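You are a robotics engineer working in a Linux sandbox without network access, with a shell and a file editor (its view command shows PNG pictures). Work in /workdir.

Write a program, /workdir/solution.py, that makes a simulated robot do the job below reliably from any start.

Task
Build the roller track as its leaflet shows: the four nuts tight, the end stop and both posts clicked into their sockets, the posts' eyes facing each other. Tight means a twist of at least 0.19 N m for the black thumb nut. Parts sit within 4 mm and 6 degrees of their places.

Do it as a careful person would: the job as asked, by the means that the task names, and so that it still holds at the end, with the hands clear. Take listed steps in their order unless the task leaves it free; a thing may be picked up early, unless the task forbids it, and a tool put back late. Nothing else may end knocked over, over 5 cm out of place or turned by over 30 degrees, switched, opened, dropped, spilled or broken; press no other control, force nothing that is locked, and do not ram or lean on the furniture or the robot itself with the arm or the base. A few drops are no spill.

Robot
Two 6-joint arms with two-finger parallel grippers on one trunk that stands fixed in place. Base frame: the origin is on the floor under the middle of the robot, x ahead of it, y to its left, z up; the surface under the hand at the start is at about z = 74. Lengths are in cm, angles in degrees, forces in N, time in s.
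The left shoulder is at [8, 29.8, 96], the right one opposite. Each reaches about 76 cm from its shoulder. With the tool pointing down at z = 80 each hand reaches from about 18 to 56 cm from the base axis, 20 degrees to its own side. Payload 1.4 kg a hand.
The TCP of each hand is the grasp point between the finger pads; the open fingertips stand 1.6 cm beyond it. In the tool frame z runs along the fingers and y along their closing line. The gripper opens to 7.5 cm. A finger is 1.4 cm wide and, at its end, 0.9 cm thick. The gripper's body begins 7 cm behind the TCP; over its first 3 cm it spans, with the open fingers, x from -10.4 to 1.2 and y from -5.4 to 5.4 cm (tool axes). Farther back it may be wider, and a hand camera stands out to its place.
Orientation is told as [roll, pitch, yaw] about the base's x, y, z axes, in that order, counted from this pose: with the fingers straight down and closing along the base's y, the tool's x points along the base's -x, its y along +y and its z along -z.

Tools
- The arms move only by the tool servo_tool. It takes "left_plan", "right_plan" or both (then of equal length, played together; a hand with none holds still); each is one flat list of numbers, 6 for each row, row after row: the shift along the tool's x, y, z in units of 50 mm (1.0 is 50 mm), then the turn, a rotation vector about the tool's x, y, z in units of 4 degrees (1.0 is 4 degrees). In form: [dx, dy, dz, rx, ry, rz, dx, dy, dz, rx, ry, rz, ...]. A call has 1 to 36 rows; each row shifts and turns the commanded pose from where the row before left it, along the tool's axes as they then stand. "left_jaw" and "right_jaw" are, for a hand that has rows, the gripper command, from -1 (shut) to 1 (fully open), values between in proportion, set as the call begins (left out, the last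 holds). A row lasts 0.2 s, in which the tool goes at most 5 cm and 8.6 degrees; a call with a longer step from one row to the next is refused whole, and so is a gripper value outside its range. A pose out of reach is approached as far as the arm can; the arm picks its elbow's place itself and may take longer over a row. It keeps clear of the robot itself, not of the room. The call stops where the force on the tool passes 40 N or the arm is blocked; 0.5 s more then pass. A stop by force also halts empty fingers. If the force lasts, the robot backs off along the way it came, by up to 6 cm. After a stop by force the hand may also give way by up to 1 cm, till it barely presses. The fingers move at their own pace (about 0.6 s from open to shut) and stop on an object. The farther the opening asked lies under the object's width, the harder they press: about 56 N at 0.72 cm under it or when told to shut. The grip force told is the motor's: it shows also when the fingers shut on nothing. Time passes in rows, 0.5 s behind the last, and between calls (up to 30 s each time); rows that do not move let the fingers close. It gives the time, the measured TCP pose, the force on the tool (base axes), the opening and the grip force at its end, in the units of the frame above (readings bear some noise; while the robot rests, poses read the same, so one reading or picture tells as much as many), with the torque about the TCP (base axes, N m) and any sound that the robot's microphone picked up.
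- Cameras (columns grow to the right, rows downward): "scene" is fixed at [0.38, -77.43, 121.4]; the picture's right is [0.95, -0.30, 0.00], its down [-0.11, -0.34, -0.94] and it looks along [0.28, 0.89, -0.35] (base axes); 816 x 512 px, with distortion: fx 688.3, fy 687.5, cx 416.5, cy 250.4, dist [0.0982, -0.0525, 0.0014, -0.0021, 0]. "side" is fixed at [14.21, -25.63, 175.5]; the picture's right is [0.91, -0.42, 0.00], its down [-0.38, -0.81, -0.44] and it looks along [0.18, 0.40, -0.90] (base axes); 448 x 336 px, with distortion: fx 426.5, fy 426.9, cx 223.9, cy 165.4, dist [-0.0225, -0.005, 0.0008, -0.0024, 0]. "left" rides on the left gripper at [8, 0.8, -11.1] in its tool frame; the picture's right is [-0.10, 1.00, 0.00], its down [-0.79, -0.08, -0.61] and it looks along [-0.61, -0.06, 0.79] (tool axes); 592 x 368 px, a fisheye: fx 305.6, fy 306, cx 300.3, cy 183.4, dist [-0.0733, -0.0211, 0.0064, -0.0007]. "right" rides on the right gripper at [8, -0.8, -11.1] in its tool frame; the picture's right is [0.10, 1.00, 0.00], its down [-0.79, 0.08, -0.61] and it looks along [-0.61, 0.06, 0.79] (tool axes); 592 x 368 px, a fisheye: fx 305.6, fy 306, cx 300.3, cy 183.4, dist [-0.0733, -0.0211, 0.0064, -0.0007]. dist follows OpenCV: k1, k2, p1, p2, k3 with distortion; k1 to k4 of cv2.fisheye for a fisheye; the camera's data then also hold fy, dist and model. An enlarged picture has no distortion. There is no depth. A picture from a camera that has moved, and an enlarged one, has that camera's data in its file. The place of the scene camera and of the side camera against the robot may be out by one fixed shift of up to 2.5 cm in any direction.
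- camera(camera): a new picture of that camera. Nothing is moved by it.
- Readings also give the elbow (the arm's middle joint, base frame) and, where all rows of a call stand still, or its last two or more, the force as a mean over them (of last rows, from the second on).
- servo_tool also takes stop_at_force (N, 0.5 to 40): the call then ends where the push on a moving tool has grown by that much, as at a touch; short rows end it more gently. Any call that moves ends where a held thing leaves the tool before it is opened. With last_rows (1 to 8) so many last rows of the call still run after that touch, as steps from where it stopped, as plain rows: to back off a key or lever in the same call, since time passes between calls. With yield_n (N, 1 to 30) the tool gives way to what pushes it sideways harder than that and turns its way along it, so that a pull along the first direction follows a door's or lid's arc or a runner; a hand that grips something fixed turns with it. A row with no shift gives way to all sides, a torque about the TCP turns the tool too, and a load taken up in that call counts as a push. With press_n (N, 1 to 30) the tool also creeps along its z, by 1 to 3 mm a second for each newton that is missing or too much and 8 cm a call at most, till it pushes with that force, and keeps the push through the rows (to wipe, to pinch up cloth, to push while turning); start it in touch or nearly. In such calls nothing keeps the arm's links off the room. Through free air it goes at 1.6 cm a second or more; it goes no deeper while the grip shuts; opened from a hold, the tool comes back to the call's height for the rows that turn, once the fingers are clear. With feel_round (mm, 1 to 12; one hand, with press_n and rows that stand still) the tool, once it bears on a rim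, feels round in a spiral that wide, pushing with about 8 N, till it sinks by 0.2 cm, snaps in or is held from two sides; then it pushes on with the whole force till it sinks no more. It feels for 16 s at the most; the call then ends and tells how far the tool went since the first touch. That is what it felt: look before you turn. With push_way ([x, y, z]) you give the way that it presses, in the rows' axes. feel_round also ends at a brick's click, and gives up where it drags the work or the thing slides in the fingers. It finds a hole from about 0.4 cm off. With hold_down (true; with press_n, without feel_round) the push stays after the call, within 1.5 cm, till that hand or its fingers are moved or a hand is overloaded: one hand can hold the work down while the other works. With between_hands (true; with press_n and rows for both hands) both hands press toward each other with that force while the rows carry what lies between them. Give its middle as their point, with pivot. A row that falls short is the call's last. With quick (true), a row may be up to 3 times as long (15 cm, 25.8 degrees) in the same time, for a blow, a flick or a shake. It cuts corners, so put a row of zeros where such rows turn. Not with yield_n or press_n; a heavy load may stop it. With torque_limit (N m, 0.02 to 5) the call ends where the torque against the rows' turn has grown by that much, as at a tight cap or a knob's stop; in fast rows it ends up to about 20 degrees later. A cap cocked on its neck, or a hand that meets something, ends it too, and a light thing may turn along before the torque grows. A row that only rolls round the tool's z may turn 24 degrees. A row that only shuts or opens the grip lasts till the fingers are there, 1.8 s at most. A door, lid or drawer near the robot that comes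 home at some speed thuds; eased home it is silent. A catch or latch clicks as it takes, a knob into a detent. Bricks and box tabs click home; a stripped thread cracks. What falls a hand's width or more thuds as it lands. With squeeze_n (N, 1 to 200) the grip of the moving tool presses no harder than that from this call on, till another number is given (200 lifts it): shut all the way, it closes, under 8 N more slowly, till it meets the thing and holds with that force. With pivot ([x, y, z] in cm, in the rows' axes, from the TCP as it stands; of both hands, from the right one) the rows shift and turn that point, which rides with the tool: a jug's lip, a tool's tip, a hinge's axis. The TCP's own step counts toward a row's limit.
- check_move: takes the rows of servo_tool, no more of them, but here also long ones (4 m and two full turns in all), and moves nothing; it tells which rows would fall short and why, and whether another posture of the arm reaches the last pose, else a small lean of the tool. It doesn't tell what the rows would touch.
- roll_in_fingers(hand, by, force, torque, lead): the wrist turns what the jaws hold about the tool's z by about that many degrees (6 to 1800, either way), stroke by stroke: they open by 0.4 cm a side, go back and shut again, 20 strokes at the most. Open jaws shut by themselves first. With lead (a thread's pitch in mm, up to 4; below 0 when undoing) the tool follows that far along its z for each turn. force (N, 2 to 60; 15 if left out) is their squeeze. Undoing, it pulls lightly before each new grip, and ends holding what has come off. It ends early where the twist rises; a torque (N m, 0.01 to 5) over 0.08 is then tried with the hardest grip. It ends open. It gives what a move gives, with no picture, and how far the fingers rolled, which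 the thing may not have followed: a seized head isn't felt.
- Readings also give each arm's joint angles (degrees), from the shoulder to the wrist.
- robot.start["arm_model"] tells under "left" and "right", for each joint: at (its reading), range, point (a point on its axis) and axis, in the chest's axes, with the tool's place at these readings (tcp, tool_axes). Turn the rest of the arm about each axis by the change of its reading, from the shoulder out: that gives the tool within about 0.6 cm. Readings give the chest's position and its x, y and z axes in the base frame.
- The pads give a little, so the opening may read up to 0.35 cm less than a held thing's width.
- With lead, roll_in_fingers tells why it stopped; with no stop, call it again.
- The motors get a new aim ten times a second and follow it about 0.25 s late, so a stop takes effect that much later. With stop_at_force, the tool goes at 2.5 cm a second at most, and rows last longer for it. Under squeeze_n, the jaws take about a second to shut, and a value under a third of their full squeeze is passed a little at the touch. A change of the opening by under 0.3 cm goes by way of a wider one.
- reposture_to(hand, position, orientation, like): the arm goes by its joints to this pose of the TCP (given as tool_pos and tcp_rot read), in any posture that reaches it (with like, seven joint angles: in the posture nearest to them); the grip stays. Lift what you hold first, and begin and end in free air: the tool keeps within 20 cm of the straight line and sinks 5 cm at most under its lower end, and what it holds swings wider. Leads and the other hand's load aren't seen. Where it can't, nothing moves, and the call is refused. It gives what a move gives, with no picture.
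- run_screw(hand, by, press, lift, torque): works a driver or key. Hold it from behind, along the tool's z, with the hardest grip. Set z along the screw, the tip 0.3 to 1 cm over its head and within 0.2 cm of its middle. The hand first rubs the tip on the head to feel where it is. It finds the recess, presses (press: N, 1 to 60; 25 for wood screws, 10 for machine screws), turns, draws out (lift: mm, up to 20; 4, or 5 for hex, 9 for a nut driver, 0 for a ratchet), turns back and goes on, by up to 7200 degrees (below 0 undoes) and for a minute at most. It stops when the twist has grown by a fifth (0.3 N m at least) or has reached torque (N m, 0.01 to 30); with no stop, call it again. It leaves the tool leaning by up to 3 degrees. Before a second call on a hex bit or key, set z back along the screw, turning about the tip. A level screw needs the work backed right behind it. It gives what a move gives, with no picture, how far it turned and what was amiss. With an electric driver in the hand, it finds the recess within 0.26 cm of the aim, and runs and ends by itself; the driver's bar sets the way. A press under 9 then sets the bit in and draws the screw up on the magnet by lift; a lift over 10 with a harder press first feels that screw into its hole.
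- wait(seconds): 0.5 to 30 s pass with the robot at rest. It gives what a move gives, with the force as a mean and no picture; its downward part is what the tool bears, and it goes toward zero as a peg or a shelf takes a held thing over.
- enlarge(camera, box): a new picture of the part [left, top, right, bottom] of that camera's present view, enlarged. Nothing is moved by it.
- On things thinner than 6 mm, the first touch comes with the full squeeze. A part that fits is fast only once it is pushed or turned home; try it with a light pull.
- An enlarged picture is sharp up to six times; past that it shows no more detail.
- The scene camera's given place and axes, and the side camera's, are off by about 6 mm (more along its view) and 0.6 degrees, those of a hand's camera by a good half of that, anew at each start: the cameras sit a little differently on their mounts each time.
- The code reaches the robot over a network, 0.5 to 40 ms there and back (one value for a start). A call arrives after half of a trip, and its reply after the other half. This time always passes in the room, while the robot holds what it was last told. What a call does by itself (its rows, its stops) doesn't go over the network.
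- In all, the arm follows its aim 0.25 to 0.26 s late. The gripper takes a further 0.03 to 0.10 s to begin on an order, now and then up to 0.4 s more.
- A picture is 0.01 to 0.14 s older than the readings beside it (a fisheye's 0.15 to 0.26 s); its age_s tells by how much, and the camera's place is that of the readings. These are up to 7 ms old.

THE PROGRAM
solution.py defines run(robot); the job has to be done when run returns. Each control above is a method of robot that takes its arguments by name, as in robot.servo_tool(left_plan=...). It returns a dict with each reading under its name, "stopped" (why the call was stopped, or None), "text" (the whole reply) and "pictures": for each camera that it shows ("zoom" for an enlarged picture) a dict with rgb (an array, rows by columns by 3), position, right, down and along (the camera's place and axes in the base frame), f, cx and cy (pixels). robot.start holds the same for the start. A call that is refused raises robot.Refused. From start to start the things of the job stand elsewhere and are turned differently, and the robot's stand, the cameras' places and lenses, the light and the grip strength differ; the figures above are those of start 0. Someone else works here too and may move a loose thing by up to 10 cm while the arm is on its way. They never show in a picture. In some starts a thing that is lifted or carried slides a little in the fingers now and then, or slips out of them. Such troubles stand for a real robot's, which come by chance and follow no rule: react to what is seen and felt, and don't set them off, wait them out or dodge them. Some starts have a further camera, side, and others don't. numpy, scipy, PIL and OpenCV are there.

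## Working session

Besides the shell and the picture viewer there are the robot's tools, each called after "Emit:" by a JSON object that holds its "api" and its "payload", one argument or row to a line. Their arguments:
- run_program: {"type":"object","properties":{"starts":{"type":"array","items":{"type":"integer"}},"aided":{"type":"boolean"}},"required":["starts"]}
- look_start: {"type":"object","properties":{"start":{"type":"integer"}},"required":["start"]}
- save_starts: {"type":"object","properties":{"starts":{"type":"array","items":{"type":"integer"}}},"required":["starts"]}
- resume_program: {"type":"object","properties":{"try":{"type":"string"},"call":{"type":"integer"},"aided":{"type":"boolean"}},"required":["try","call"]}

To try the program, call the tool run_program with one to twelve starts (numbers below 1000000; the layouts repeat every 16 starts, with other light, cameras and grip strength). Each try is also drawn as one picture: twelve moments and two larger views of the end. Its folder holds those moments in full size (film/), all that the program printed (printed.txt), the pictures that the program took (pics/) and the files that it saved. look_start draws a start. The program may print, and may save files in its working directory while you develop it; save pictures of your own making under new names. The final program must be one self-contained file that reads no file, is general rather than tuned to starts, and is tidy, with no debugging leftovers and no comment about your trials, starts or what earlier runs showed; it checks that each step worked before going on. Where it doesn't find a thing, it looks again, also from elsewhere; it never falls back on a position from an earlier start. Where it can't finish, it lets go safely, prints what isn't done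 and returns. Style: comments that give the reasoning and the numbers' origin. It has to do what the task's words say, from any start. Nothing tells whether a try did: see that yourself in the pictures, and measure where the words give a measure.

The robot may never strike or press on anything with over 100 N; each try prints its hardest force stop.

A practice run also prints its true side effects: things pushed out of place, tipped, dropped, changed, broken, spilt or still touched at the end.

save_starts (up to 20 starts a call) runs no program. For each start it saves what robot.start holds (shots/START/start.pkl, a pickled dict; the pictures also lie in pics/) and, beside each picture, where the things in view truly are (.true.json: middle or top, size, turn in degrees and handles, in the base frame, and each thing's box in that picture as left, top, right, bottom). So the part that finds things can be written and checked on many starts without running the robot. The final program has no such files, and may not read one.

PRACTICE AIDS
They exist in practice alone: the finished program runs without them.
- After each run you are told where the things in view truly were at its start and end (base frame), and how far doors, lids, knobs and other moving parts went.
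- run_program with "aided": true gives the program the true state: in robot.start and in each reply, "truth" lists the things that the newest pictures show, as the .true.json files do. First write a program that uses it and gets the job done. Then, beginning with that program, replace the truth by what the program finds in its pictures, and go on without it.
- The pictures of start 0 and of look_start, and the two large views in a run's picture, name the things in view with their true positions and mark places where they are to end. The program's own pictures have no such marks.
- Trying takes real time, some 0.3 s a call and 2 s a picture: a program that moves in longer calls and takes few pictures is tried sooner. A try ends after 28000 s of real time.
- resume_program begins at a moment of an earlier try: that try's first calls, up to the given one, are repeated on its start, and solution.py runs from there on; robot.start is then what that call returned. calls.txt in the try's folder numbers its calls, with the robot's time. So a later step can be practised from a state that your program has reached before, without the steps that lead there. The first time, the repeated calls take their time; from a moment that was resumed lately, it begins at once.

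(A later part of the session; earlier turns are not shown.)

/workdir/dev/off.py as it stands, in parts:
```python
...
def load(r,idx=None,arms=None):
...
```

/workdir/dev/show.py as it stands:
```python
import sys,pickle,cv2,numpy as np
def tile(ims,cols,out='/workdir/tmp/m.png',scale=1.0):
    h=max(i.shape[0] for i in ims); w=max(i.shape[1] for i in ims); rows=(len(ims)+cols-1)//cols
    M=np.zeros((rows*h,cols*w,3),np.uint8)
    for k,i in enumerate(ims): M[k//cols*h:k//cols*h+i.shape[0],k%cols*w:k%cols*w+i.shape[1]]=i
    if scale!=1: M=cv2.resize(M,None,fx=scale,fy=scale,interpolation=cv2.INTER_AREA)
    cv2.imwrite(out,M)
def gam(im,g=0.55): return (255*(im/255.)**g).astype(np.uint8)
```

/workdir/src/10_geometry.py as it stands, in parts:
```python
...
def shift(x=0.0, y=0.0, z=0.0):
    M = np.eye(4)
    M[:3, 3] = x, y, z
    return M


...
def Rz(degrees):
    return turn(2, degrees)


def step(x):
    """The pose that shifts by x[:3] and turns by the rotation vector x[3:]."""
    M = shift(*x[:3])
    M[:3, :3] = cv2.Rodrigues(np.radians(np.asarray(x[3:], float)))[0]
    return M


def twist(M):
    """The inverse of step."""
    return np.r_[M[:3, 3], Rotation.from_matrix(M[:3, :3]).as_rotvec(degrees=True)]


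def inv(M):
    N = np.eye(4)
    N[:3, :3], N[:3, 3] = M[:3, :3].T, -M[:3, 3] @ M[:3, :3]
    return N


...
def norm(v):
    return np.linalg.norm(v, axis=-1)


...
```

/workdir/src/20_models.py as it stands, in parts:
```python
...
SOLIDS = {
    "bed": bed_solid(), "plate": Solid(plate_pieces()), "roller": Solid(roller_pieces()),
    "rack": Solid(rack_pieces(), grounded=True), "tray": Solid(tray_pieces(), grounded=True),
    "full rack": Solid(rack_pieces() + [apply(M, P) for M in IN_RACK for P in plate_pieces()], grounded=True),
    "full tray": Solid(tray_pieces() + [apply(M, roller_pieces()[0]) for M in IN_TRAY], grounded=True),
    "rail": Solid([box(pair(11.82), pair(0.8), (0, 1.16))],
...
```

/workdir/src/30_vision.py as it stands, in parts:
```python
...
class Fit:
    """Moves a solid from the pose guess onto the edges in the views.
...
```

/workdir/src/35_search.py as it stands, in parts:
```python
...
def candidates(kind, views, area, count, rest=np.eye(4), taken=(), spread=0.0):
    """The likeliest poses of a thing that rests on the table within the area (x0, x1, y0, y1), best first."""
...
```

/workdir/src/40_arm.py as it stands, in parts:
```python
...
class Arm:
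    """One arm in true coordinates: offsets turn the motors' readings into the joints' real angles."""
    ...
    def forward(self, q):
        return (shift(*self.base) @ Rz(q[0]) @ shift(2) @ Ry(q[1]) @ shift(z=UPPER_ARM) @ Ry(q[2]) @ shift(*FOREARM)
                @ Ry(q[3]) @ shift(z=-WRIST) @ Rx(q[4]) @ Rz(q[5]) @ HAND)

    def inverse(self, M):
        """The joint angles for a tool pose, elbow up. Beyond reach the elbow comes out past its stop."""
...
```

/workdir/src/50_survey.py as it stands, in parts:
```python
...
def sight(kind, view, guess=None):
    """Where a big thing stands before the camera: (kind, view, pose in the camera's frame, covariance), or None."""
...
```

```bash
cd /workdir; cat src/40_arm.py src/50_survey.py; cat dev/hooks.py dev/e_survey.py dev/off.py dev/d1.py
```

```text
# --------------------------------------------------------------------------------------------------------------- arms
# Link lengths and ranges are those of robot.start["arm_model"], with all joints counted from the upright upper arm
# and the hanging hand: swing, shoulder, elbow, wrist pitch, wrist roll, hand turn.

LOWEST, HIGHEST = np.array([-148, -88, -66, -178, -88, -118]), np.array([148, 118, 85, -2, 88, 118])
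UPPER_ARM, FOREARM, WRIST = 26.4, (24.5, 0, 6), 7.4
DOWN = Ry(180)
HAND = shift(-4.4, 0, -16.63) @ DOWN
# How far a joint's aim must lead before friction lets it go: some three quarters of what slow to-and-fro moves show,
# since too much lead makes corrections overshoot.
SLACK = np.array([0.03, 0.15, 0.1, 0.35, 0.35, 0.42])


def hand_pose(x, y, z, yaw=0.0, pitch=0.0):
    """Fingers down, the camera behind them as seen along yaw; a negative pitch leans the fingertips forward."""
    return shift(x, y, z) @ Rz(yaw) @ Ry(pitch) @ DOWN


def picture_pose(picture):
    u, _, v = np.linalg.svd(np.c_[picture["right"], picture["down"], picture["along"]])
    M = shift(*picture["position"])
    M[:3, :3] = u @ v
    return M


class Arm:
    """One arm in true coordinates: offsets turn the motors' readings into the joints' real angles."""

    def __init__(self, robot, side):
        self.robot, self.side = robot, side
        self.base = np.array(robot.start["chest position"]) + (6, 30 if side == "left" else -30, 0)
        self.offsets = np.zeros(6)
        picture = robot.start["pictures"].get(side) or robot.camera(camera=side)["pictures"][side]
        self.lens = {key: picture[key] for key in ("f", "fy", "cx", "cy", "dist")}
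        self.frame = picture["rgb"].shape[1::-1]
        self.note(robot.start)
        self.restart()
        self.told_mount = inv(self.told) @ picture_pose(picture)
        self.mount = self.told_mount
        self.held = None
        self.grip = None  # the held thing's pose in the tool frame

    def forward(self, q):
        return (shift(*self.base) @ Rz(q[0]) @ shift(2) @ Ry(q[1]) @ shift(z=UPPER_ARM) @ Ry(q[2]) @ shift(*FOREARM)
                @ Ry(q[3]) @ shift(z=-WRIST) @ Rx(q[4]) @ Rz(q[5]) @ HAND)

    def inverse(self, M):
        """The joint angles for a tool pose, elbow up. Beyond reach the elbow comes out past its stop."""
        E = M @ inv(HAND)
        p = E[:3, 3] - self.base
        swing = np.degrees(np.arctan2(p[1], p[0]))
        R = Rz(-swing) @ E
        pitch = np.arctan2(R[0, 2], R[2, 2])
        roll, spin = np.arcsin(np.clip(-R[1, 2], -1, 1)), np.arctan2(R[1, 0], R[1, 1])
        out, up = np.hypot(p[0], p[1]) - 2 + WRIST * np.sin(pitch), p[2] + WRIST * np.cos(pitch)
        a, b = UPPER_ARM, norm(FOREARM)
        cosine = (out ** 2 + up ** 2 - a * a - b * b) / (2 * a * b)
        bend = np.arccos(max(cosine, -1)) if cosine < 1 else 1 - cosine
        shoulder = np.arctan2(out, up) - np.arctan2(b * np.sin(bend), a + b * np.cos(bend))
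        elbow = bend - np.arctan2(FOREARM[0], FOREARM[2])
        return np.r_[swing, np.degrees([shoulder, elbow, pitch - shoulder - elbow, roll, spin])]

    def margin(self, q):
        """Degrees to the nearest joint stop."""
        return np.minimum(q - self.offsets - LOWEST, HIGHEST - q + self.offsets).min()

    def note(self, reply):
        self.told = shift(*reply[self.side + "_tool_pos"])
        self.told[:3, :3] = Rotation.from_euler("xyz", reply[self.side + "_tcp_rot"], degrees=True).as_matrix()
        self.told = self.told @ DOWN
        self.width = reply[self.side + "_width"]
        self.reply = reply

    @property
    def q(self):
        return self.inverse(self.told) + self.offsets

    @property
    def pose(self):
        return self.forward(self.q)

    def restart(self):
        """After a stop the robot takes up its aim from where the arm stands."""
        self.aim, self.goal, self.slack, self.bias = self.told, self.q, np.zeros(6), np.zeros(6)

    def play(self, path, rest=3, width=None, **options):
        """Runs through joint angles, one row each, and tells whether it got to the end."""
        rows = []
        for q in path:
            self.slack = np.clip(self.slack + 6 * (q - self.goal), -SLACK, SLACK)
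            self.goal = q
            aim = self.forward(q - self.offsets + self.slack + self.bias)
            x = twist(inv(self.aim) @ aim)
            parts = int(max(norm(x[:3]) / 4.8, norm(x[3:]) / 8.3)) + 1  # a row takes 5 cm and 8.6 degrees at most
            for M in [self.aim @ step(x * (i + 1) / parts) for i in range(parts)]:
                rows.append(twist(inv(self.aim) @ M) / (5, 5, 5, 4, 4, 4))
                self.aim = M
        rows += [np.zeros(6)] * rest
        if width is not None:
            options[self.side + "_jaw"] = float(np.clip(width / 3.75 - 1, -1, 1))
        for i in range(0, len(rows), 36):
            self.note(self.robot.servo_tool(**{self.side + "_plan": np.ravel(rows[i:i + 36]).tolist()}, **options))
            if self.reply["stopped"] or "as far as the arm can" in self.reply["text"]:
                self.restart()
                return False
        return True

    def line(self, A, B, pace=1.0):
        """Joint angles along a straight line, in steps of pace cm or three times as many degrees."""
        x = twist(inv(A) @ B)
        n = int(max(norm(x[:3]), norm(x[3:]) / 3) / pace) + 1
        return [self.inverse(A @ step(x * (i + 1) / n)) for i in range(n)]

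    def slide(self, M, pace=1.0, **options):
        path = self.line(self.forward(self.goal), M, pace)
        if min(map(self.margin, path)) < -3:
            raise Trouble("a move is out of reach")
        return self.play(path, **options)

    def jaws(self, width, rest=4, **options):
        self.play([], rest, width, **options)

    def lowest(self, q):
        M = self.forward(q)
        P = [apply(M, solid.bounds) for solid in (PALM, CAMERA)] + [apply(M, box(pair(0.7), pair(4), [TIP]))]
        if self.held:
            P.append(apply(M @ self.grip, self.held.solid.bounds))
        return np.vstack(P)[:, 2].min()

    def raised(self, q, floor):
        """The posture near q in which hand and load are above floor; at long reach it draws in and leans."""
        for _ in range(12):
            lack = floor - self.lowest(q)
            if lack < 0.05:
                break
            M = shift(z=min(lack, 3)) @ self.forward(q)
            inward = shift(*apply(Rz(q[0]), (-0.3, 0, 0)))
            for _ in range(20):
                if self.inverse(M)[2] > min(q[2], LOWEST[2] + 12):
                    break
                M = inward @ M
            q = self.inverse(M)
            q[3] = min(q[3], HIGHEST[3] + self.offsets[3] - 3)
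        return q

    def travel(self, M, floor=TABLE + 12, rest=4, **options):
        """Goes up, across above everything that stands on the table, and down to M."""
        start, end = self.goal, self.inverse(M)
        if self.margin(end) < -3:
            raise Trouble("a place is out of reach")
        a, b = self.raised(start, floor), self.raised(end, floor)
        way = [start] + self.line(self.forward(start), self.forward(a), 2)
        way += [self.raised(a + (b - a) * t, floor) for t in np.linspace(0, 1, 13)[1:]]
        way = np.array(way + self.line(self.forward(b), M, 2))
        moves = np.array([twist(inv(self.forward(p)) @ self.forward(q)) for p, q in zip(way, way[1:])])
        rows = np.r_[0, np.cumsum(np.maximum(norm(moves[:, :3]) / 3.5, norm(moves[:, 3:]) / 7.5) + 1e-6)]
        n = int(rows[-1]) + 3  # easing in and out takes a row at each end
        speed = np.minimum(np.minimum(np.arange(n) + 1, n - np.arange(n)), 3)
        at = np.cumsum(speed) / speed.sum() * rows[-1]
        self.bias = np.zeros(6)
        if not self.play(np.array([np.interp(at, rows, joint) for joint in way.T]).T, rest, **options):
            raise Trouble("the arm was stopped on its way: %s" % (self.reply["stopped"] or "out of reach"))

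    def nudge(self, M, point=(0, 0, 0), sharp=0.25, **options):
        """One corrective step from where the arm is read to be toward M.

        Wrist joints that are within sharp degrees stay where friction holds them, and the stiff first three joints
        bring that point of the tool frame to its place.
        """
        now, q, place = self.q, self.inverse(M), apply(M, point)
        q[3:] = np.where(abs(q - now) < sharp, now, q)[3:]
        here = apply(self.forward(q), point)
        J = np.array([apply(self.forward(q + 0.1 * e), point) - here for e in np.eye(6)[:3]]).T / 0.1
        q[:3] += np.linalg.solve(J.T @ J + 1e-4 * np.eye(3), J.T @ (place - here))
        self.bias, self.goal = np.clip(self.bias + self.goal - now, -3, 3), now
        return self.play([q], **options)

    def settle(self, M, point=(0, 0, 0), within=0.08, sharp=0.4):
        for _ in range(5):
            if norm(apply(self.pose, point) - apply(M, point)) < within and abs(self.inverse(M) - self.q)[3:].max() < 1.5 * sharp:
                break
            self.nudge(M, point, sharp)

    def zoom(self, u, v, half):
        """An undistorted picture of the square about the direction (u, v, 1) of the hand camera."""
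        lens = self.lens
        ends = np.array([[[u - half, v], [u + half, v]]], float)
        K = np.array([[lens["f"], 0, lens["cx"]], [0, lens["fy"], lens["cy"]], [0, 0, 1]], float)
        x, y = cv2.fisheye.distortPoints(ends, K, np.array(lens["dist"][:4], float))[0].T
        middle = np.clip(y.mean(), 6, self.frame[1] - 6)  # a flat box is filled out to a square, even past the frame
        frame = [max(x[0], 0), middle - 5, min(x[1], self.frame[0]), middle + 5]
        return View(self, self.robot.enlarge(camera=self.side, box=[int(round(b)) for b in frame])["pictures"]["zoom"])

    def look(self, points, spare=1.0):
        """A picture of these points, and of spare cm round them."""
        P = apply(inv(self.pose @ self.mount), points)
        depth = np.maximum(P[:, 2:], 4)
        low, high = ((P[:, :2] - spare) / depth).min(0), ((P[:, :2] + spare) / depth).max(0)
        low, high = np.clip(low, (-1, -1.4), (0.6, 0)), np.clip(high, (-0.6, -1), (1, 0.35))  # the palm hides v > 0.35
        middle = np.maximum((low + high) / 2, (-1, -0.64))
        return self.zoom(*middle, np.clip(np.r_[middle - low, high - middle].max(), 0.14, 0.85))


# -------------------------------------------------------------------------------------------------------- calibration

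AREA = (14, 76, -48, 56)  # what the two arms can reach of the table
LANDMARKS = ("bed", "full tray", "full rack")


def sight(kind, view, guess=None):
    """Where a big thing stands before the camera: (kind, view, pose in the camera's frame, covariance), or None."""
    guesses = [guess] if guess is not None else candidates(kind, [view], AREA, 2, spread=0.5)
    fits = [Fit(SOLIDS[kind], [view], M, (2, 2, 2, 4, 4, 4), (1.5, 1, 0.6, 0.3, 0.15, 0.08)) for M in guesses]
    fit = max(fits, key=lambda f: f.score, default=None)
    if fit is None or fit.score < 0.45 or fit.count < 200:
        return None
    # Besides the fit's own error, play and flex put the hand some 0.08 cm and 0.15 degrees off in each posture.
    tool = inv(fit.pose) @ view.tool
    J = np.array([twist(tool @ step(e) @ inv(tool)) for e in np.diag(np.repeat([0.08, 0.15], 3))]).T
    return kind, view, inv(view.pose) @ fit.pose, 4 * np.linalg.inv(fit.information + 1e-3 * np.eye(6)) + J @ J.T


def calibrate(arms, sightings):
    """Sets each arm's joint offsets so that the landmarks stand level and still. Returns their poses."""
    kinds = sorted({kind for kind, _, _, _ in sightings})
    roots = [np.linalg.cholesky(np.linalg.inv(cover)).T for _, _, _, cover in sightings]
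    first = {kind: view.pose @ N for kind, view, N, _ in sightings}
    doubt = np.array([0.4, 0.7, 0.7, 4, 2, 2])  # the wrist has most of the error that the task tells of

    def unpack(x):
        arms[0].offsets, arms[1].offsets = x[:6], x[6:12]
        return {kind: shift(a, b, TABLE) @ Rz(c) for kind, (a, b, c) in zip(kinds, x[12:].reshape(-1, 3))}

    def errors(x):
        places = unpack(x)
        out = [x[:12] / np.tile(doubt, 2)]
        for (kind, view, N, _), root in zip(sightings, roots):
            D = inv(view.pose @ N) @ places[kind]
            out.append(root @ twist(D @ Rz(180) if D[0, 0] < 0 and LOOKS[kind][0] == 180 else D))
        return np.concatenate(out)

    before = [arm.offsets for arm in arms]
    x = np.concatenate(before + [[*first[kind][:2, 3], heading(first[kind])] for kind in kinds])
    result = least_squares(errors, least_squares(errors, x, max_nfev=4).x, loss="cauchy", f_scale=3, max_nfev=8)
    places = unpack(result.x)
    for arm, offsets in zip(arms, before):
        arm.goal = arm.goal + arm.offsets - offsets
    LOG("calib", *[a.offsets for a in arms], "res", norm(result.fun[12:].reshape(-1, 6)).round(1))
    return places



# ==== development hooks (not part of the final program) ====
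import pickle as _pk, os as _os, time as _time
np.set_printoptions(suppress=True,precision=2,linewidth=200)
_LOG=open('log.txt','w',buffering=1) if not globals().get('OFFLINE') else None
_ARMS=[]; _NV=[0]
def LOG(*a):
    t=max([x.reply['clock'] for x in _ARMS] or [0])
    print('[%.1f v%d]'%(t,_NV[0]-1),*[('%.2f'%x if isinstance(x,float) else x) for x in a],file=_LOG)
if not globals().get('OFFLINE'):
    _vi=View.__init__
    def _vinit(self,arm,picture):
        _vi(self,arm,picture); self.index=_NV[0]; _NV[0]+=1
        _os.makedirs('views',exist_ok=True)
        _pk.dump(dict(side=arm.side,width=arm.width,pic={**picture,'rgb':None},told_mount=arm.told_mount,mount=arm.mount,offsets=arm.offsets,base=arm.base,clock=arm.reply['clock'],
                      held=arm.held and (arm.held.kind,arm.grip),things=[(t.kind,t.pose) for t in globals().get('_THINGS',lambda:[])()]),open('views/%d.pkl'%self.index,'wb'))
    View.__init__=_vinit
    _ai=Arm.__init__
    def _ainit(self,*a): _ai(self,*a); _ARMS.append(self)
    Arm.__init__=_ainit
def run(robot):
    t0=_time.process_time()
    arms=[Arm(robot,s) for s in('left','right')]
    truth=_pk.load(open('/workdir/tmp/truth.pkl','rb'))[int(_os.getcwd().split('start')[-1])%16]
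    anchor={'left':np.mean([m for n,m,y in truth if 'bed' in n],0),'right':np.mean([m for n,m,y in truth if 'roller' in n],0)}
    park=lambda a:a.travel(hand_pose(24,a.base[1]*1.45,98,np.sign(a.base[1])*35),TABLE+20)
    park(arms[1])
    for a,ys in zip(arms,((34,10),(-30,-6))):
        for k,(x,y,z,p) in enumerate([(37,ys[0],99,-5),(51,ys[0],98,-16),(48,ys[1],98,-16),(37,ys[1],99,-5)]):
            a.travel(hand_pose(x,y,z,0,p),TABLE+20,width=7.5); a.zoom(0,-0.52,0.85)
            if k==0:
                vs=[]
                for w in (1.0,6.0): a.jaws(w); vs.append(a.zoom(0,0.05,0.4))
                m=find_mount(a,vs); LOG(a.side,'mount',None if m is None else m[:3,3]-a.told_mount[:3,3])
                if m is not None: a.mount=m
        c=anchor[a.side]; sw=np.degrees(np.arctan2(c[1]-a.base[1],c[0]-a.base[0]))
        for yaw in (-75,75):
            M=shift(c[0],c[1],95)@Rz(sw+yaw)@shift(3)@DOWN
            while a.margin(a.inverse(M))<6: M=Rz(0)@shift(*apply(Rz(sw),(-1,0,0)))@M
            a.travel(M,TABLE+18,width=7.5); a.look(box(pair(12),pair(12),(0,4))+(c[0],c[1],74),0)
        park(a)
    LOG('cpu',_time.process_time()-t0)
import os; os.environ['OMP_NUM_THREADS']=os.environ['OPENBLAS_NUM_THREADS']='1'
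import pickle,glob,time,sys,numpy as np,cv2
from show import tile,gam
OFFLINE=True
exec(compile(''.join(open(f).read() for f in sorted(glob.glob('/workdir/src/*.py'))),'src','exec'))
np.set_printoptions(suppress=True,precision=2,linewidth=200)
LOG=print
START=pickle.load(open('/workdir/shots/0/start.pkl','rb')); TRUTH=pickle.load(open('/workdir/tmp/truth.pkl','rb'))
class _R: start=START
def rundir(r): return glob.glob(f'/workdir/runs/{r}*')[0]
def load(r,idx=None,arms=None):
    d=rundir(r); fs=sorted(glob.glob(d+'/pics/*_zoom.png'),key=lambda f:int(os.path.basename(f).split('_')[0])); ms=sorted(int(os.path.basename(f)[:-4]) for f in glob.glob(d+'/views/*.pkl')); out=[]
    for i,f in zip(ms,fs[-len(ms):] if len(fs)>len(ms) else fs):
        if idx is not None and i not in idx: continue
        m=pickle.load(open(f'{d}/views/{i}.pkl','rb'))
        a=Arm(_R,m['side']) if arms is None else arms.setdefault(m['side'],Arm(_R,m['side']))
        for k in('told_mount','mount','offsets','base','width'): setattr(a,k,m[k])
        v=View(a,{**m['pic'],'rgb':np.ascontiguousarray(cv2.imread(f)[:,:,::-1])}); v.meta=m; v.index=i
        v.things=[Thing(k,p) for k,p in m['things']]; out.append(v)
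    return out
def draw(v,items=(),scale=1,g=0.8,label=None):
    im=cv2.resize(gam(v.rgb[:,:,::-1],g),None,fx=scale,fy=scale,interpolation=cv2.INTER_CUBIC if scale>1 else cv2.INTER_AREA)
    for t in items:
        m=Match(v,t.solid,t.pose,0.05,[o for o in items if o is not t])
        if not len(m.P): continue
        w=m.weigh(t.pose,max(1,.035*m.scale))[2].max(1)
        for p,k in zip(m.px,w): cv2.circle(im,tuple(np.round(((p+.5)*scale-.5)*8).astype(int)),7,(0,255,0) if k>0.3 else (255,0,255),-1,cv2.LINE_AA,3)
    cv2.putText(im,label or str(v.index),(3,14),0,.5,(0,0,255),1,cv2.LINE_AA); return im
from off import *
for s in map(int,sys.argv[1:]):
    arms={}; V=load(f'009_start{s}',None,arms); A=[arms['left'],arms['right']]
    for a in A: a.mount=shift(0.02,0,-0.1)@a.mount
    V=[v for v in V if v.index not in(1,2,9,10)]; S=[]; t=time.time(); o=''
    for v in V:
        o+=' v%d:'%v.index
        for k in LANDMARKS:
            g=candidates(k,[v],AREA,1,spread=0.5)
            if not g: o+=' -'; continue
            f=Fit(SOLIDS[k],[v],g[0],(2,2,2,4,4,4),(1.5,1,.6,.3,.15,.08)); tr=[m for n,m,y in TRUTH[s%16] if {'bed':'bed','full tray':'roller','full rack':'plate'}[k] in n]
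            good=norm(f.pose[:2,3]-np.mean(tr,0)[:2])<4
            o+=' %s%d/%d'%('+' if good else 'x',100*f.score,f.count)
            r=sight(k,v,g[0]) if good else None
            if r: S.append(r)
    print(s,o,'%.1fs'%(time.time()-t)); t=time.time(); P=calibrate(A,S); print('   ',[(P[k][:2,3],round(heading(P[k]),1)) for k in P][:1],[(m,y) for n,m,y in TRUTH[s%16] if 'bed' in n],'%.1fs'%(time.time()-t))
```

```bash
cd /workdir/dev; cat > d2.py <<'E'
from off import *
# collect sightings for all 12 starts, store (start, side, view idx, kind, read q, N (thing in tool frame), cov)
out={}
for s in (16,17,18,19,20,21,22,25,26,27,29,30):
    arms={}; V=load(f'009_start{s}',None,arms); A=[arms['left'],arms['right']]
    for a in A: a.mount=shift(0.02,0,-0.1)@a.mount
    V=[v for v in V if v.index not in(1,2,9,10)]; S=[]
    for v in V:
        for k in LANDMARKS:
            tr=np.mean([m for n,m,y in TRUTH[s%16] if {'bed':'bed','full tray':'roller','full rack':'plate'}[k] in n],0)
            g=candidates(k,[v],(tr[0]-5,tr[0]+5,tr[1]-5,tr[1]+5),1,spread=0.5)
            if not g: continue
            f=Fit(SOLIDS[k],[v],g[0],(2,2,2,4,4,4),(1.5,1,.6,.3,.15,.08))
            if f.score>0.58 and f.count>200:
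                S.append(dict(side=v.arm.side,i=v.index,kind=k,read=v.read,N=inv(v.pose)@f.pose,mount=v.arm.mount,told_mount=v.arm.told_mount,info=f.information,score=f.score,count=f.count,base=v.arm.base))
    out[s]=S; print(s,len(S),flush=True)
pickle.dump(out,open('../tmp/sight.pkl','wb'))
E
time python3 d2.py; python3 -c "
import pickle
T=pickle.load(open('/workdir/tmp/truth.pkl','rb'))
for t in T[0]: print(t)
"
```

```text
16 11
17 11
18 11
19 10
20 14
21 13
22 9
25 13
26 14
27 12
29 10
30 12
('black thumb nut', (21.8, -5.5, 74.7), -131.0)
('black thumb nut', (39.8, 8.9, 74.7), 82.0)
('black thumb nut', (39.9, -10.7, 74.7), -100.0)
('black thumb nut', (42.1, -16.2, 74.7), -91.0)
('guide rail', (50.0, -5.5, 74.6), -90.0)
('guide rail', (57.3, 5.8, 74.6), -96.0)
('light sender', (45.4, 6.0, 78.2), 102.0)
('notched side plate', (50.4, 30.7, 77.1), -111.0)
('notched side plate', (55.3, 28.8, 77.1), -111.0)
('reflector post', (43.0, -2.4, 78.2), -102.0)
('track bed', (31.3, 27.6, 77.9), -95.0)
('track roller', (29.3, -7.9, 76.0), -90.0)
('track roller', (29.3, -4.3, 76.0), -90.0)
('track roller', (29.3, -0.7, 76.0), -90.0)
('track roller', (29.3, 2.9, 76.0), -90.0)
('track roller', (29.3, 6.5, 76.0), -90.0)
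real	1m1.610s
user	1m1.396s
sys	0m0.730s
```

```bash
cd /workdir/dev; cat > d3.py <<'E'
from off import *
D=pickle.load(open('../tmp/sight.pkl','rb'))
def truth(s,kind):
    e=[(m,y) for n,m,y in TRUTH[s%16] if {'bed':'bed','full tray':'roller','full rack':'plate'}[kind] in n]
    c=np.mean([m for m,y in e],0); return shift(c[0],c[1],74)@Rz(e[0][1])
if __name__=='__main__':
  for s in (16,17,19,25):
    for d in D[s]:
        a=Arm(_R,d['side']) if 0 else None
        import off; a=Arm(off._R,d['side']); a.base=d['base']
        R=a.forward(d['read']); best=None
        for k in range(4):
            T=truth(s,d['kind'])@Rz(90*k)@inv(d['N'])@inv(d['mount']); x=twist(inv(R)@T)
            if best is None or norm(x[3:])<norm(best[3:]): best=x
        print(s,d['side'][0],d['i'],d['kind'][-4:].rjust(4),'q',d['read'].round(0),'pos(base)',R[:3,:3]@best[:3],'rot(base)',R[:3,:3]@best[3:],'rot(tool)',best[3:],round(d['score'],2),d['count'])
E
python3 d3.py
```

```text
16 l 0  bed q [  7.  14.  -4. -15.  -1.  -7.] pos(base) [-0.1  -0.25 -0.11] rot(base) [ 0.29  5.14 -3.57] rot(tool) [-0.    5.14  3.59] 0.81 741
16 l 0 rack q [  7.  14.  -4. -15.  -1.  -7.] pos(base) [-0.16 -0.23 -0.13] rot(base) [ 0.46  4.89 -3.79] rot(tool) [-0.15  4.88  3.82] 0.84 343
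16 l 3 rack q [  5.  38. -36. -18.  -1.  -5.] pos(base) [-0.33  0.1  -0.59] rot(base) [ 1.04  5.53 -3.44] rot(tool) [-0.06  5.52  3.6 ] 0.85 564
16 l 4 rack q [-26.  44. -47. -11.   7.  25.] pos(base) [-0.18  1.14 -0.47] rot(base) [ 3.83  4.79 -3.71] rot(tool) [-2.68  4.79  4.61] 0.8 486
16 l 5  bed q [-31.  27. -21.  -9.   3.  30.] pos(base) [ 0.37  1.32 -0.13] rot(base) [ 3.75  4.05 -3.41] rot(tool) [-3.47  4.03  3.72] 0.76 624
16 l 5 tray q [-31.  27. -21.  -9.   3.  30.] pos(base) [ 0.32  1.42 -0.12] rot(base) [ 3.73  3.95 -3.41] rot(tool) [-3.46  3.92  3.72] 0.83 646
16 l 5 rack q [-31.  27. -21.  -9.   3.  30.] pos(base) [ 0.15  1.42 -0.03] rot(base) [ 3.78  3.96 -3.86] rot(tool) [-3.47  3.93  4.17] 0.83 343
16 l 6  bed q [-20.   3.  19. -21.  -0. -61.] pos(base) [ 0.39  0.46 -0.03] rot(base) [ 2.69  4.14 -3.75] rot(tool) [3.63 3.35 3.75] 0.82 859
16 l 6 rack q [-20.   3.  19. -21.  -0. -61.] pos(base) [-0.86  1.23  0.69] rot(base) [ 2.03  2.27 -3.92] rot(tool) [1.9  2.39 3.92] 0.66 256
16 l 7  bed q [  9.   3.  19. -22.   0.  61.] pos(base) [-0.35 -0.5  -0.14] rot(base) [-0.43  5.02 -3.79] rot(tool) [-4.53  2.16  3.81] 0.8 938
16 l 7 rack q [  9.   3.  19. -22.   0.  61.] pos(base) [-0.41 -0.3  -0.07] rot(base) [-0.44  5.   -4.27] rot(tool) [-4.51  2.17  4.29] 0.83 452
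17 l 0  bed q [  7.  14.  -4. -15.  -0.  -7.] pos(base) [-0.21 -0.2   0.17] rot(base) [-0.7  -1.37  5.09] rot(tool) [ 0.26 -1.35 -5.14] 0.75 555
17 l 3  bed q [  5.  38. -37. -17.  -1.  -5.] pos(base) [-0.26  0.1   0.09] rot(base) [-1.81 -1.3   4.9 ] rot(tool) [ 0.4  -1.29 -5.21] 0.78 580
17 l 3 rack q [  5.  38. -37. -17.  -1.  -5.] pos(base) [-0.31  0.01  0.22] rot(base) [-1.59 -1.22  4.77] rot(tool) [ 0.22 -1.21 -5.02] 0.85 495
17 l 4  bed q [-26.  44. -47. -11.   7.  25.] pos(base) [-0.09 -0.29  0.21] rot(base) [-2.43 -0.47  4.82] rot(tool) [ 1.01 -0.5  -5.3 ] 0.72 465
17 l 4 rack q [-26.  44. -47. -11.   7.  25.] pos(base) [-0.34 -0.24  0.17] rot(base) [-2.33 -0.82  4.57] rot(tool) [ 0.99 -0.85 -5.03] 0.82 461
17 l 5  bed q [-30.  27. -22.  -9.   3.  30.] pos(base) [-0.01 -0.41 -0.48] rot(base) [-0.79 -1.25  5.39] rot(tool) [ 0.35 -1.21 -5.44] 0.74 461
17 l 5 tray q [-30.  27. -22.  -9.   3.  30.] pos(base) [-0.09 -0.21 -0.08] rot(base) [-1.29 -0.81  4.89] rot(tool) [ 0.89 -0.78 -4.98] 0.82 510
17 l 6  bed q [-11.  31. -18. -13.  -0. -65.] pos(base) [-0.63  0.1   0.05] rot(base) [-0.7  -1.37  5.07] rot(tool) [-1.15 -1.02 -5.07] 0.82 873
17 l 6 rack q [-11.  31. -18. -13.  -0. -65.] pos(base) [-0.71  0.07  0.21] rot(base) [-0.56 -1.21  5.04] rot(tool) [-1.03 -0.85 -5.04] 0.85 430
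17 l 7  bed q [  9.  30. -17. -14.  -0.  65.] pos(base) [0.34 0.14 0.11] rot(base) [-0.32 -1.52  4.96] rot(tool) [ 1.55 -0.14 -4.95] 0.8 959
17 l 7 rack q [  9.  30. -17. -14.  -0.  65.] pos(base) [0.35 0.2  0.19] rot(base) [-0.36 -1.34  4.69] rot(tool) [ 1.39 -0.06 -4.69] 0.87 663
19 l 0  bed q [  7.  14.  -4. -15.  -0.  -7.] pos(base) [-0.19 -0.34 -0.13] rot(base) [0.18 4.7  1.73] rot(tool) [-0.32  4.71 -1.69] 0.79 687
19 l 0 rack q [  7.  14.  -4. -15.  -0.  -7.] pos(base) [-0.4  -0.28 -0.28] rot(base) [-0.13  4.06  2.15] rot(tool) [-0.05  4.07 -2.14] 0.75 308
19 l 3 rack q [  5.  37. -36. -18.  -1.  -5.] pos(base) [-0.54 -0.11 -0.52] rot(base) [-0.46  4.32  2.21] rot(tool) [-0.17  4.33 -2.24] 0.77 564
19 l 4 rack q [-26.  44. -47. -11.   7.  25.] pos(base) [-0.07  0.95 -0.63] rot(base) [2.17 4.41 2.07] rot(tool) [-2.61  4.43 -1.43] 0.74 296
19 l 5 tray q [-31.  27. -21.  -9.   3.  30.] pos(base) [ 0.04  0.85 -0.23] rot(base) [3.72 3.22 1.72] rot(tool) [-3.84  3.23 -1.41] 0.79 722
19 l 5 rack q [-31.  27. -21.  -9.   3.  30.] pos(base) [ 0.03  1.06 -0.48] rot(base) [3.3  3.03 2.24] rot(tool) [-3.46  3.04 -1.96] 0.76 362
19 l 6  bed q [ -0.  10.  11. -21.   0. -62.] pos(base) [-0.11 -0.09 -0.07] rot(base) [0.97 4.45 1.54] rot(tool) [ 3.48  2.96 -1.52] 0.76 945
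19 l 6 rack q [ -0.  10.  11. -21.   0. -62.] pos(base) [-0.17 -0.11 -0.06] rot(base) [0.87 4.39 2.02] rot(tool) [ 3.47  2.84 -2.  ] 0.8 433
19 l 7  bed q [ 26.  11.  10. -21.   0.  62.] pos(base) [ 0.18 -1.03 -0.16] rot(base) [-1.64  4.16  1.44] rot(tool) [-4.1   1.79 -1.44] 0.77 865
19 l 7 rack q [ 26.  11.  10. -21.   0.  62.] pos(base) [ 0.07 -1.04 -0.17] rot(base) [-1.66  4.    1.81] rot(tool) [-3.94  1.81 -1.81] 0.76 516
25 l 0  bed q [  7.  14.  -4. -15.  -1.  -7.] pos(base) [ 0.05  0.14 -0.33] rot(base) [-0.4  -2.99 -0.94] rot(tool) [ 0.47 -2.99  0.91] 0.74 323
25 l 0 rack q [  7.  14.  -4. -15.  -1.  -7.] pos(base) [-0.26  0.14  0.28] rot(base) [ 0.07 -2.78 -0.51] rot(tool) [-0.03 -2.78  0.51] 0.79 343
25 l 3 rack q [  5.  38. -37. -17.  -1.  -5.] pos(base) [-0.21  0.31  0.29] rot(base) [-0.   -2.81 -0.56] rot(tool) [ 0.17 -2.81  0.54] 0.83 525
25 l 4  bed q [-26.  43. -47. -11.   7.  25.] pos(base) [-0.35 -0.5   0.16] rot(base) [-0.92 -2.31 -0.83] rot(tool) [ 1.12 -2.31  0.55] 0.76 510
25 l 4 rack q [-26.  43. -47. -11.   7.  25.] pos(base) [-0.41 -0.37  0.24] rot(base) [-1.28 -2.24 -0.73] rot(tool) [ 1.43 -2.24  0.36] 0.83 556
25 l 5  bed q [-31.  27. -22.  -9.   3.  31.] pos(base) [-0.27 -0.45 -0.1 ] rot(base) [-0.99 -2.36 -0.59] rot(tool) [ 1.04 -2.36  0.5 ] 0.72 656
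25 l 5 tray q [-31.  27. -22.  -9.   3.  31.] pos(base) [-0.2  -0.4  -0.04] rot(base) [-1.11 -2.06 -0.41] rot(tool) [ 1.14 -2.06  0.31] 0.8 287
25 l 5 rack q [-31.  27. -22.  -9.   3.  31.] pos(base) [-0.3  -0.34  0.08] rot(base) [-1.36 -2.12 -0.49] rot(tool) [ 1.39 -2.12  0.36] 0.8 362
25 l 6  bed q [-42.  28. -14. -14.   0. -65.] pos(base) [-0.2  -0.65 -0.04] rot(base) [-1.48 -2.15 -0.53] rot(tool) [-2.49 -0.81  0.51] 0.73 880
25 l 6 tray q [-42.  28. -14. -14.   0. -65.] pos(base) [-0.16 -0.78 -0.08] rot(base) [-1.36 -1.86 -0.26] rot(tool) [-2.17 -0.78  0.25] 0.82 271
25 l 7  bed q [-21.  29. -15. -14.  -0.  64.] pos(base) [-0.33 -0.46  0.01] rot(base) [-0.99 -2.49 -0.95] rot(tool) [ 2.42 -1.15  0.95] 0.75 891
25 l 7 rack q [-21.  29. -15. -14.  -0.  64.] pos(base) [-0.48 -0.38  0.15] rot(base) [-1.38 -2.55 -0.82] rot(tool) [ 2.75 -0.92  0.83] 0.79 388
25 r 8 tray q [  0.  13.  -3. -15.   0.   0.] pos(base) [ 0.03  0.02 -0.12] rot(base) [-0.41  2.21  1.03] rot(tool) [ 0.31  2.21 -1.05] 0.78 593
```

```bash
cd /workdir/dev; cat > d4.py <<'E'
from d3 import *
import off
for s in D:
    a=Arm(off._R,'left'); S=[d for d in D[s] if d['side']=='left']; a.base=S[0]['base']; q0=a.inverse(a.told)
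    kinds=sorted({d['kind'] for d in S})
    def res(x,full=False):
        out=[x[:6]/[.4,.7,.7,4,2,4],x[6:9]/3,x[9:]/np.tile([.04,.04,.3],len(kinds))]; rr=[]
        for d in S:
            T=shift(*x[6:9])@a.forward(d['read']+x[:6]); cam=T@d['mount']; e=x[9:].reshape(-1,3)[kinds.index(d['kind'])]
            Ds=[inv(cam@d['N'])@truth(s,d['kind'])@shift(e[0],e[1])@Rz(e[2]+90*k) for k in range(4)]; Dm=max(Ds,key=lambda M:M[0,0])
            tool=inv(d['N'])@inv(d['mount'])
            J=np.array([twist(tool@step(e)@inv(tool)) for e in np.diag(np.repeat([0.08,0.15],3))]).T
            C=4*np.linalg.inv(d['info']+1e-3*np.eye(6))+J@J.T
            rr.append(np.linalg.cholesky(np.linalg.inv(C)).T@twist(Dm))
        return norm(np.array(rr)) if full else np.concatenate(out+rr)
    x=least_squares(res,np.zeros(9+3*len(kinds)),loss='soft_l1',f_scale=2).x
    pred=a.forward(q0)[:3,3]-a.forward(q0+x[:6])[:3,3]
    print(s,'dq',x[:6],'shift',x[6:9],'minus pred',x[6:9]-pred,'res',res(x,1).round(1))
E
python3 d4.py
```

```text
16 dq [ 0.21 -0.36 -1.54  7.04  0.91 -3.82] shift [ 2.22 -0.58 -1.25] minus pred [-0.01  0.28  0.06] res [1.6 1.6 2.5 3.4 1.7 2.1 1.5 2.2 4.2 2.2 2.1]
17 dq [ 0.13 -0.46 -0.64 -0.21 -0.44  4.85] shift [-0.49  0.3  -0.5 ] minus pred [-0.14 -0.18 -0.11] res [1.6 1.7 1.6 1.6 0.9 2.6 1.7 1.3 1.5 2.3 1.9]
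18 dq [ 0.29 -0.57 -0.36  0.13 -2.08  2.7 ] shift [-0.11  0.57 -0.42] minus pred [-0.06 -0.13 -0.04] res [0.8 1.  2.7 1.6 1.4 3.3 1.3 1.5 1.2 2.1 2.3]
19 dq [ 0.   -0.67 -1.83  7.11  0.63  1.82] shift [ 2.09 -0.11 -1.54] minus pred [-0.09  0.15 -0.04] res [1.2 1.2 2.  3.2 3.3 1.7 1.4 1.1 2.8 2.8]
20 dq [-0.12 -0.05 -1.34  4.13 -0.2  -0.26] shift [ 1.14  0.1  -0.83] minus pred [-0.02  0.13  0.01] res [1.2 0.9 2.1 2.1 1.7 1.6 1.8 0.9 1.9 2.3 1.9 3.8 3.6]
21 dq [ 0.09 -0.3  -0.58 -0.53 -0.03  0.44] shift [-0.55 -0.07 -0.35] minus pred [-0.08 -0.13 -0.06] res [0.7 0.9 2.5 2.6 1.9 1.3 0.9 2.  1.7 1.4 1.5 1.1]
22 dq [-0.28 -0.37 -0.75  4.19  1.26 -1.94] shift [ 1.28 -0.4  -0.76] minus pred [-0.12  0.16 -0.01] res [1.5 2.  2.1 1.6 1.  3.6 3.1 2.7]
25 dq [-0.12 -0.66 -0.73 -1.19 -0.06 -0.31] shift [-0.84  0.01 -0.71] minus pred [-0.05 -0.11 -0.27] res [2.1 2.7 2.6 1.2 1.4 1.6 1.  0.8 2.6 1.7 2.7 2.2]
26 dq [-0.25 -0.56 -0.39  2.09  2.18 -3.47] shift [ 0.5  -0.67 -0.65] minus pred [-0.15  0.2  -0.13] res [ 2.4  2.  11.4  1.4  1.3  1.3  1.6  1.8  1.1  1.5  0.8  2.   1.5]
27 dq [-0.01 -0.81 -0.41  2.11 -0.84  0.1 ] shift [ 0.6   0.   -0.99] minus pred [-0.15 -0.17 -0.38] res [3.2 2.6 1.7 1.1 1.  2.4 0.8 2.8 2.1 2.4 2.3]
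29 dq [ 0.34 -0.28 -0.06 -0.25 -0.77  1.17] shift [-0.28  0.01 -0.19] minus pred [-0.16 -0.17 -0.08] res [1.6 1.8 2.2 2.1 1.4 1.2 3.9 2.3 1.8]
30 dq [-0.   -0.62 -0.79  1.93 -0.3  -1.28] shift [ 0.5  -0.08 -0.78] minus pred [ 0.01 -0.02 -0.12] res [1.8 1.4 2.6 2.1 2.  1.1 2.6 2.2 1.7 2.8 2.7]
```

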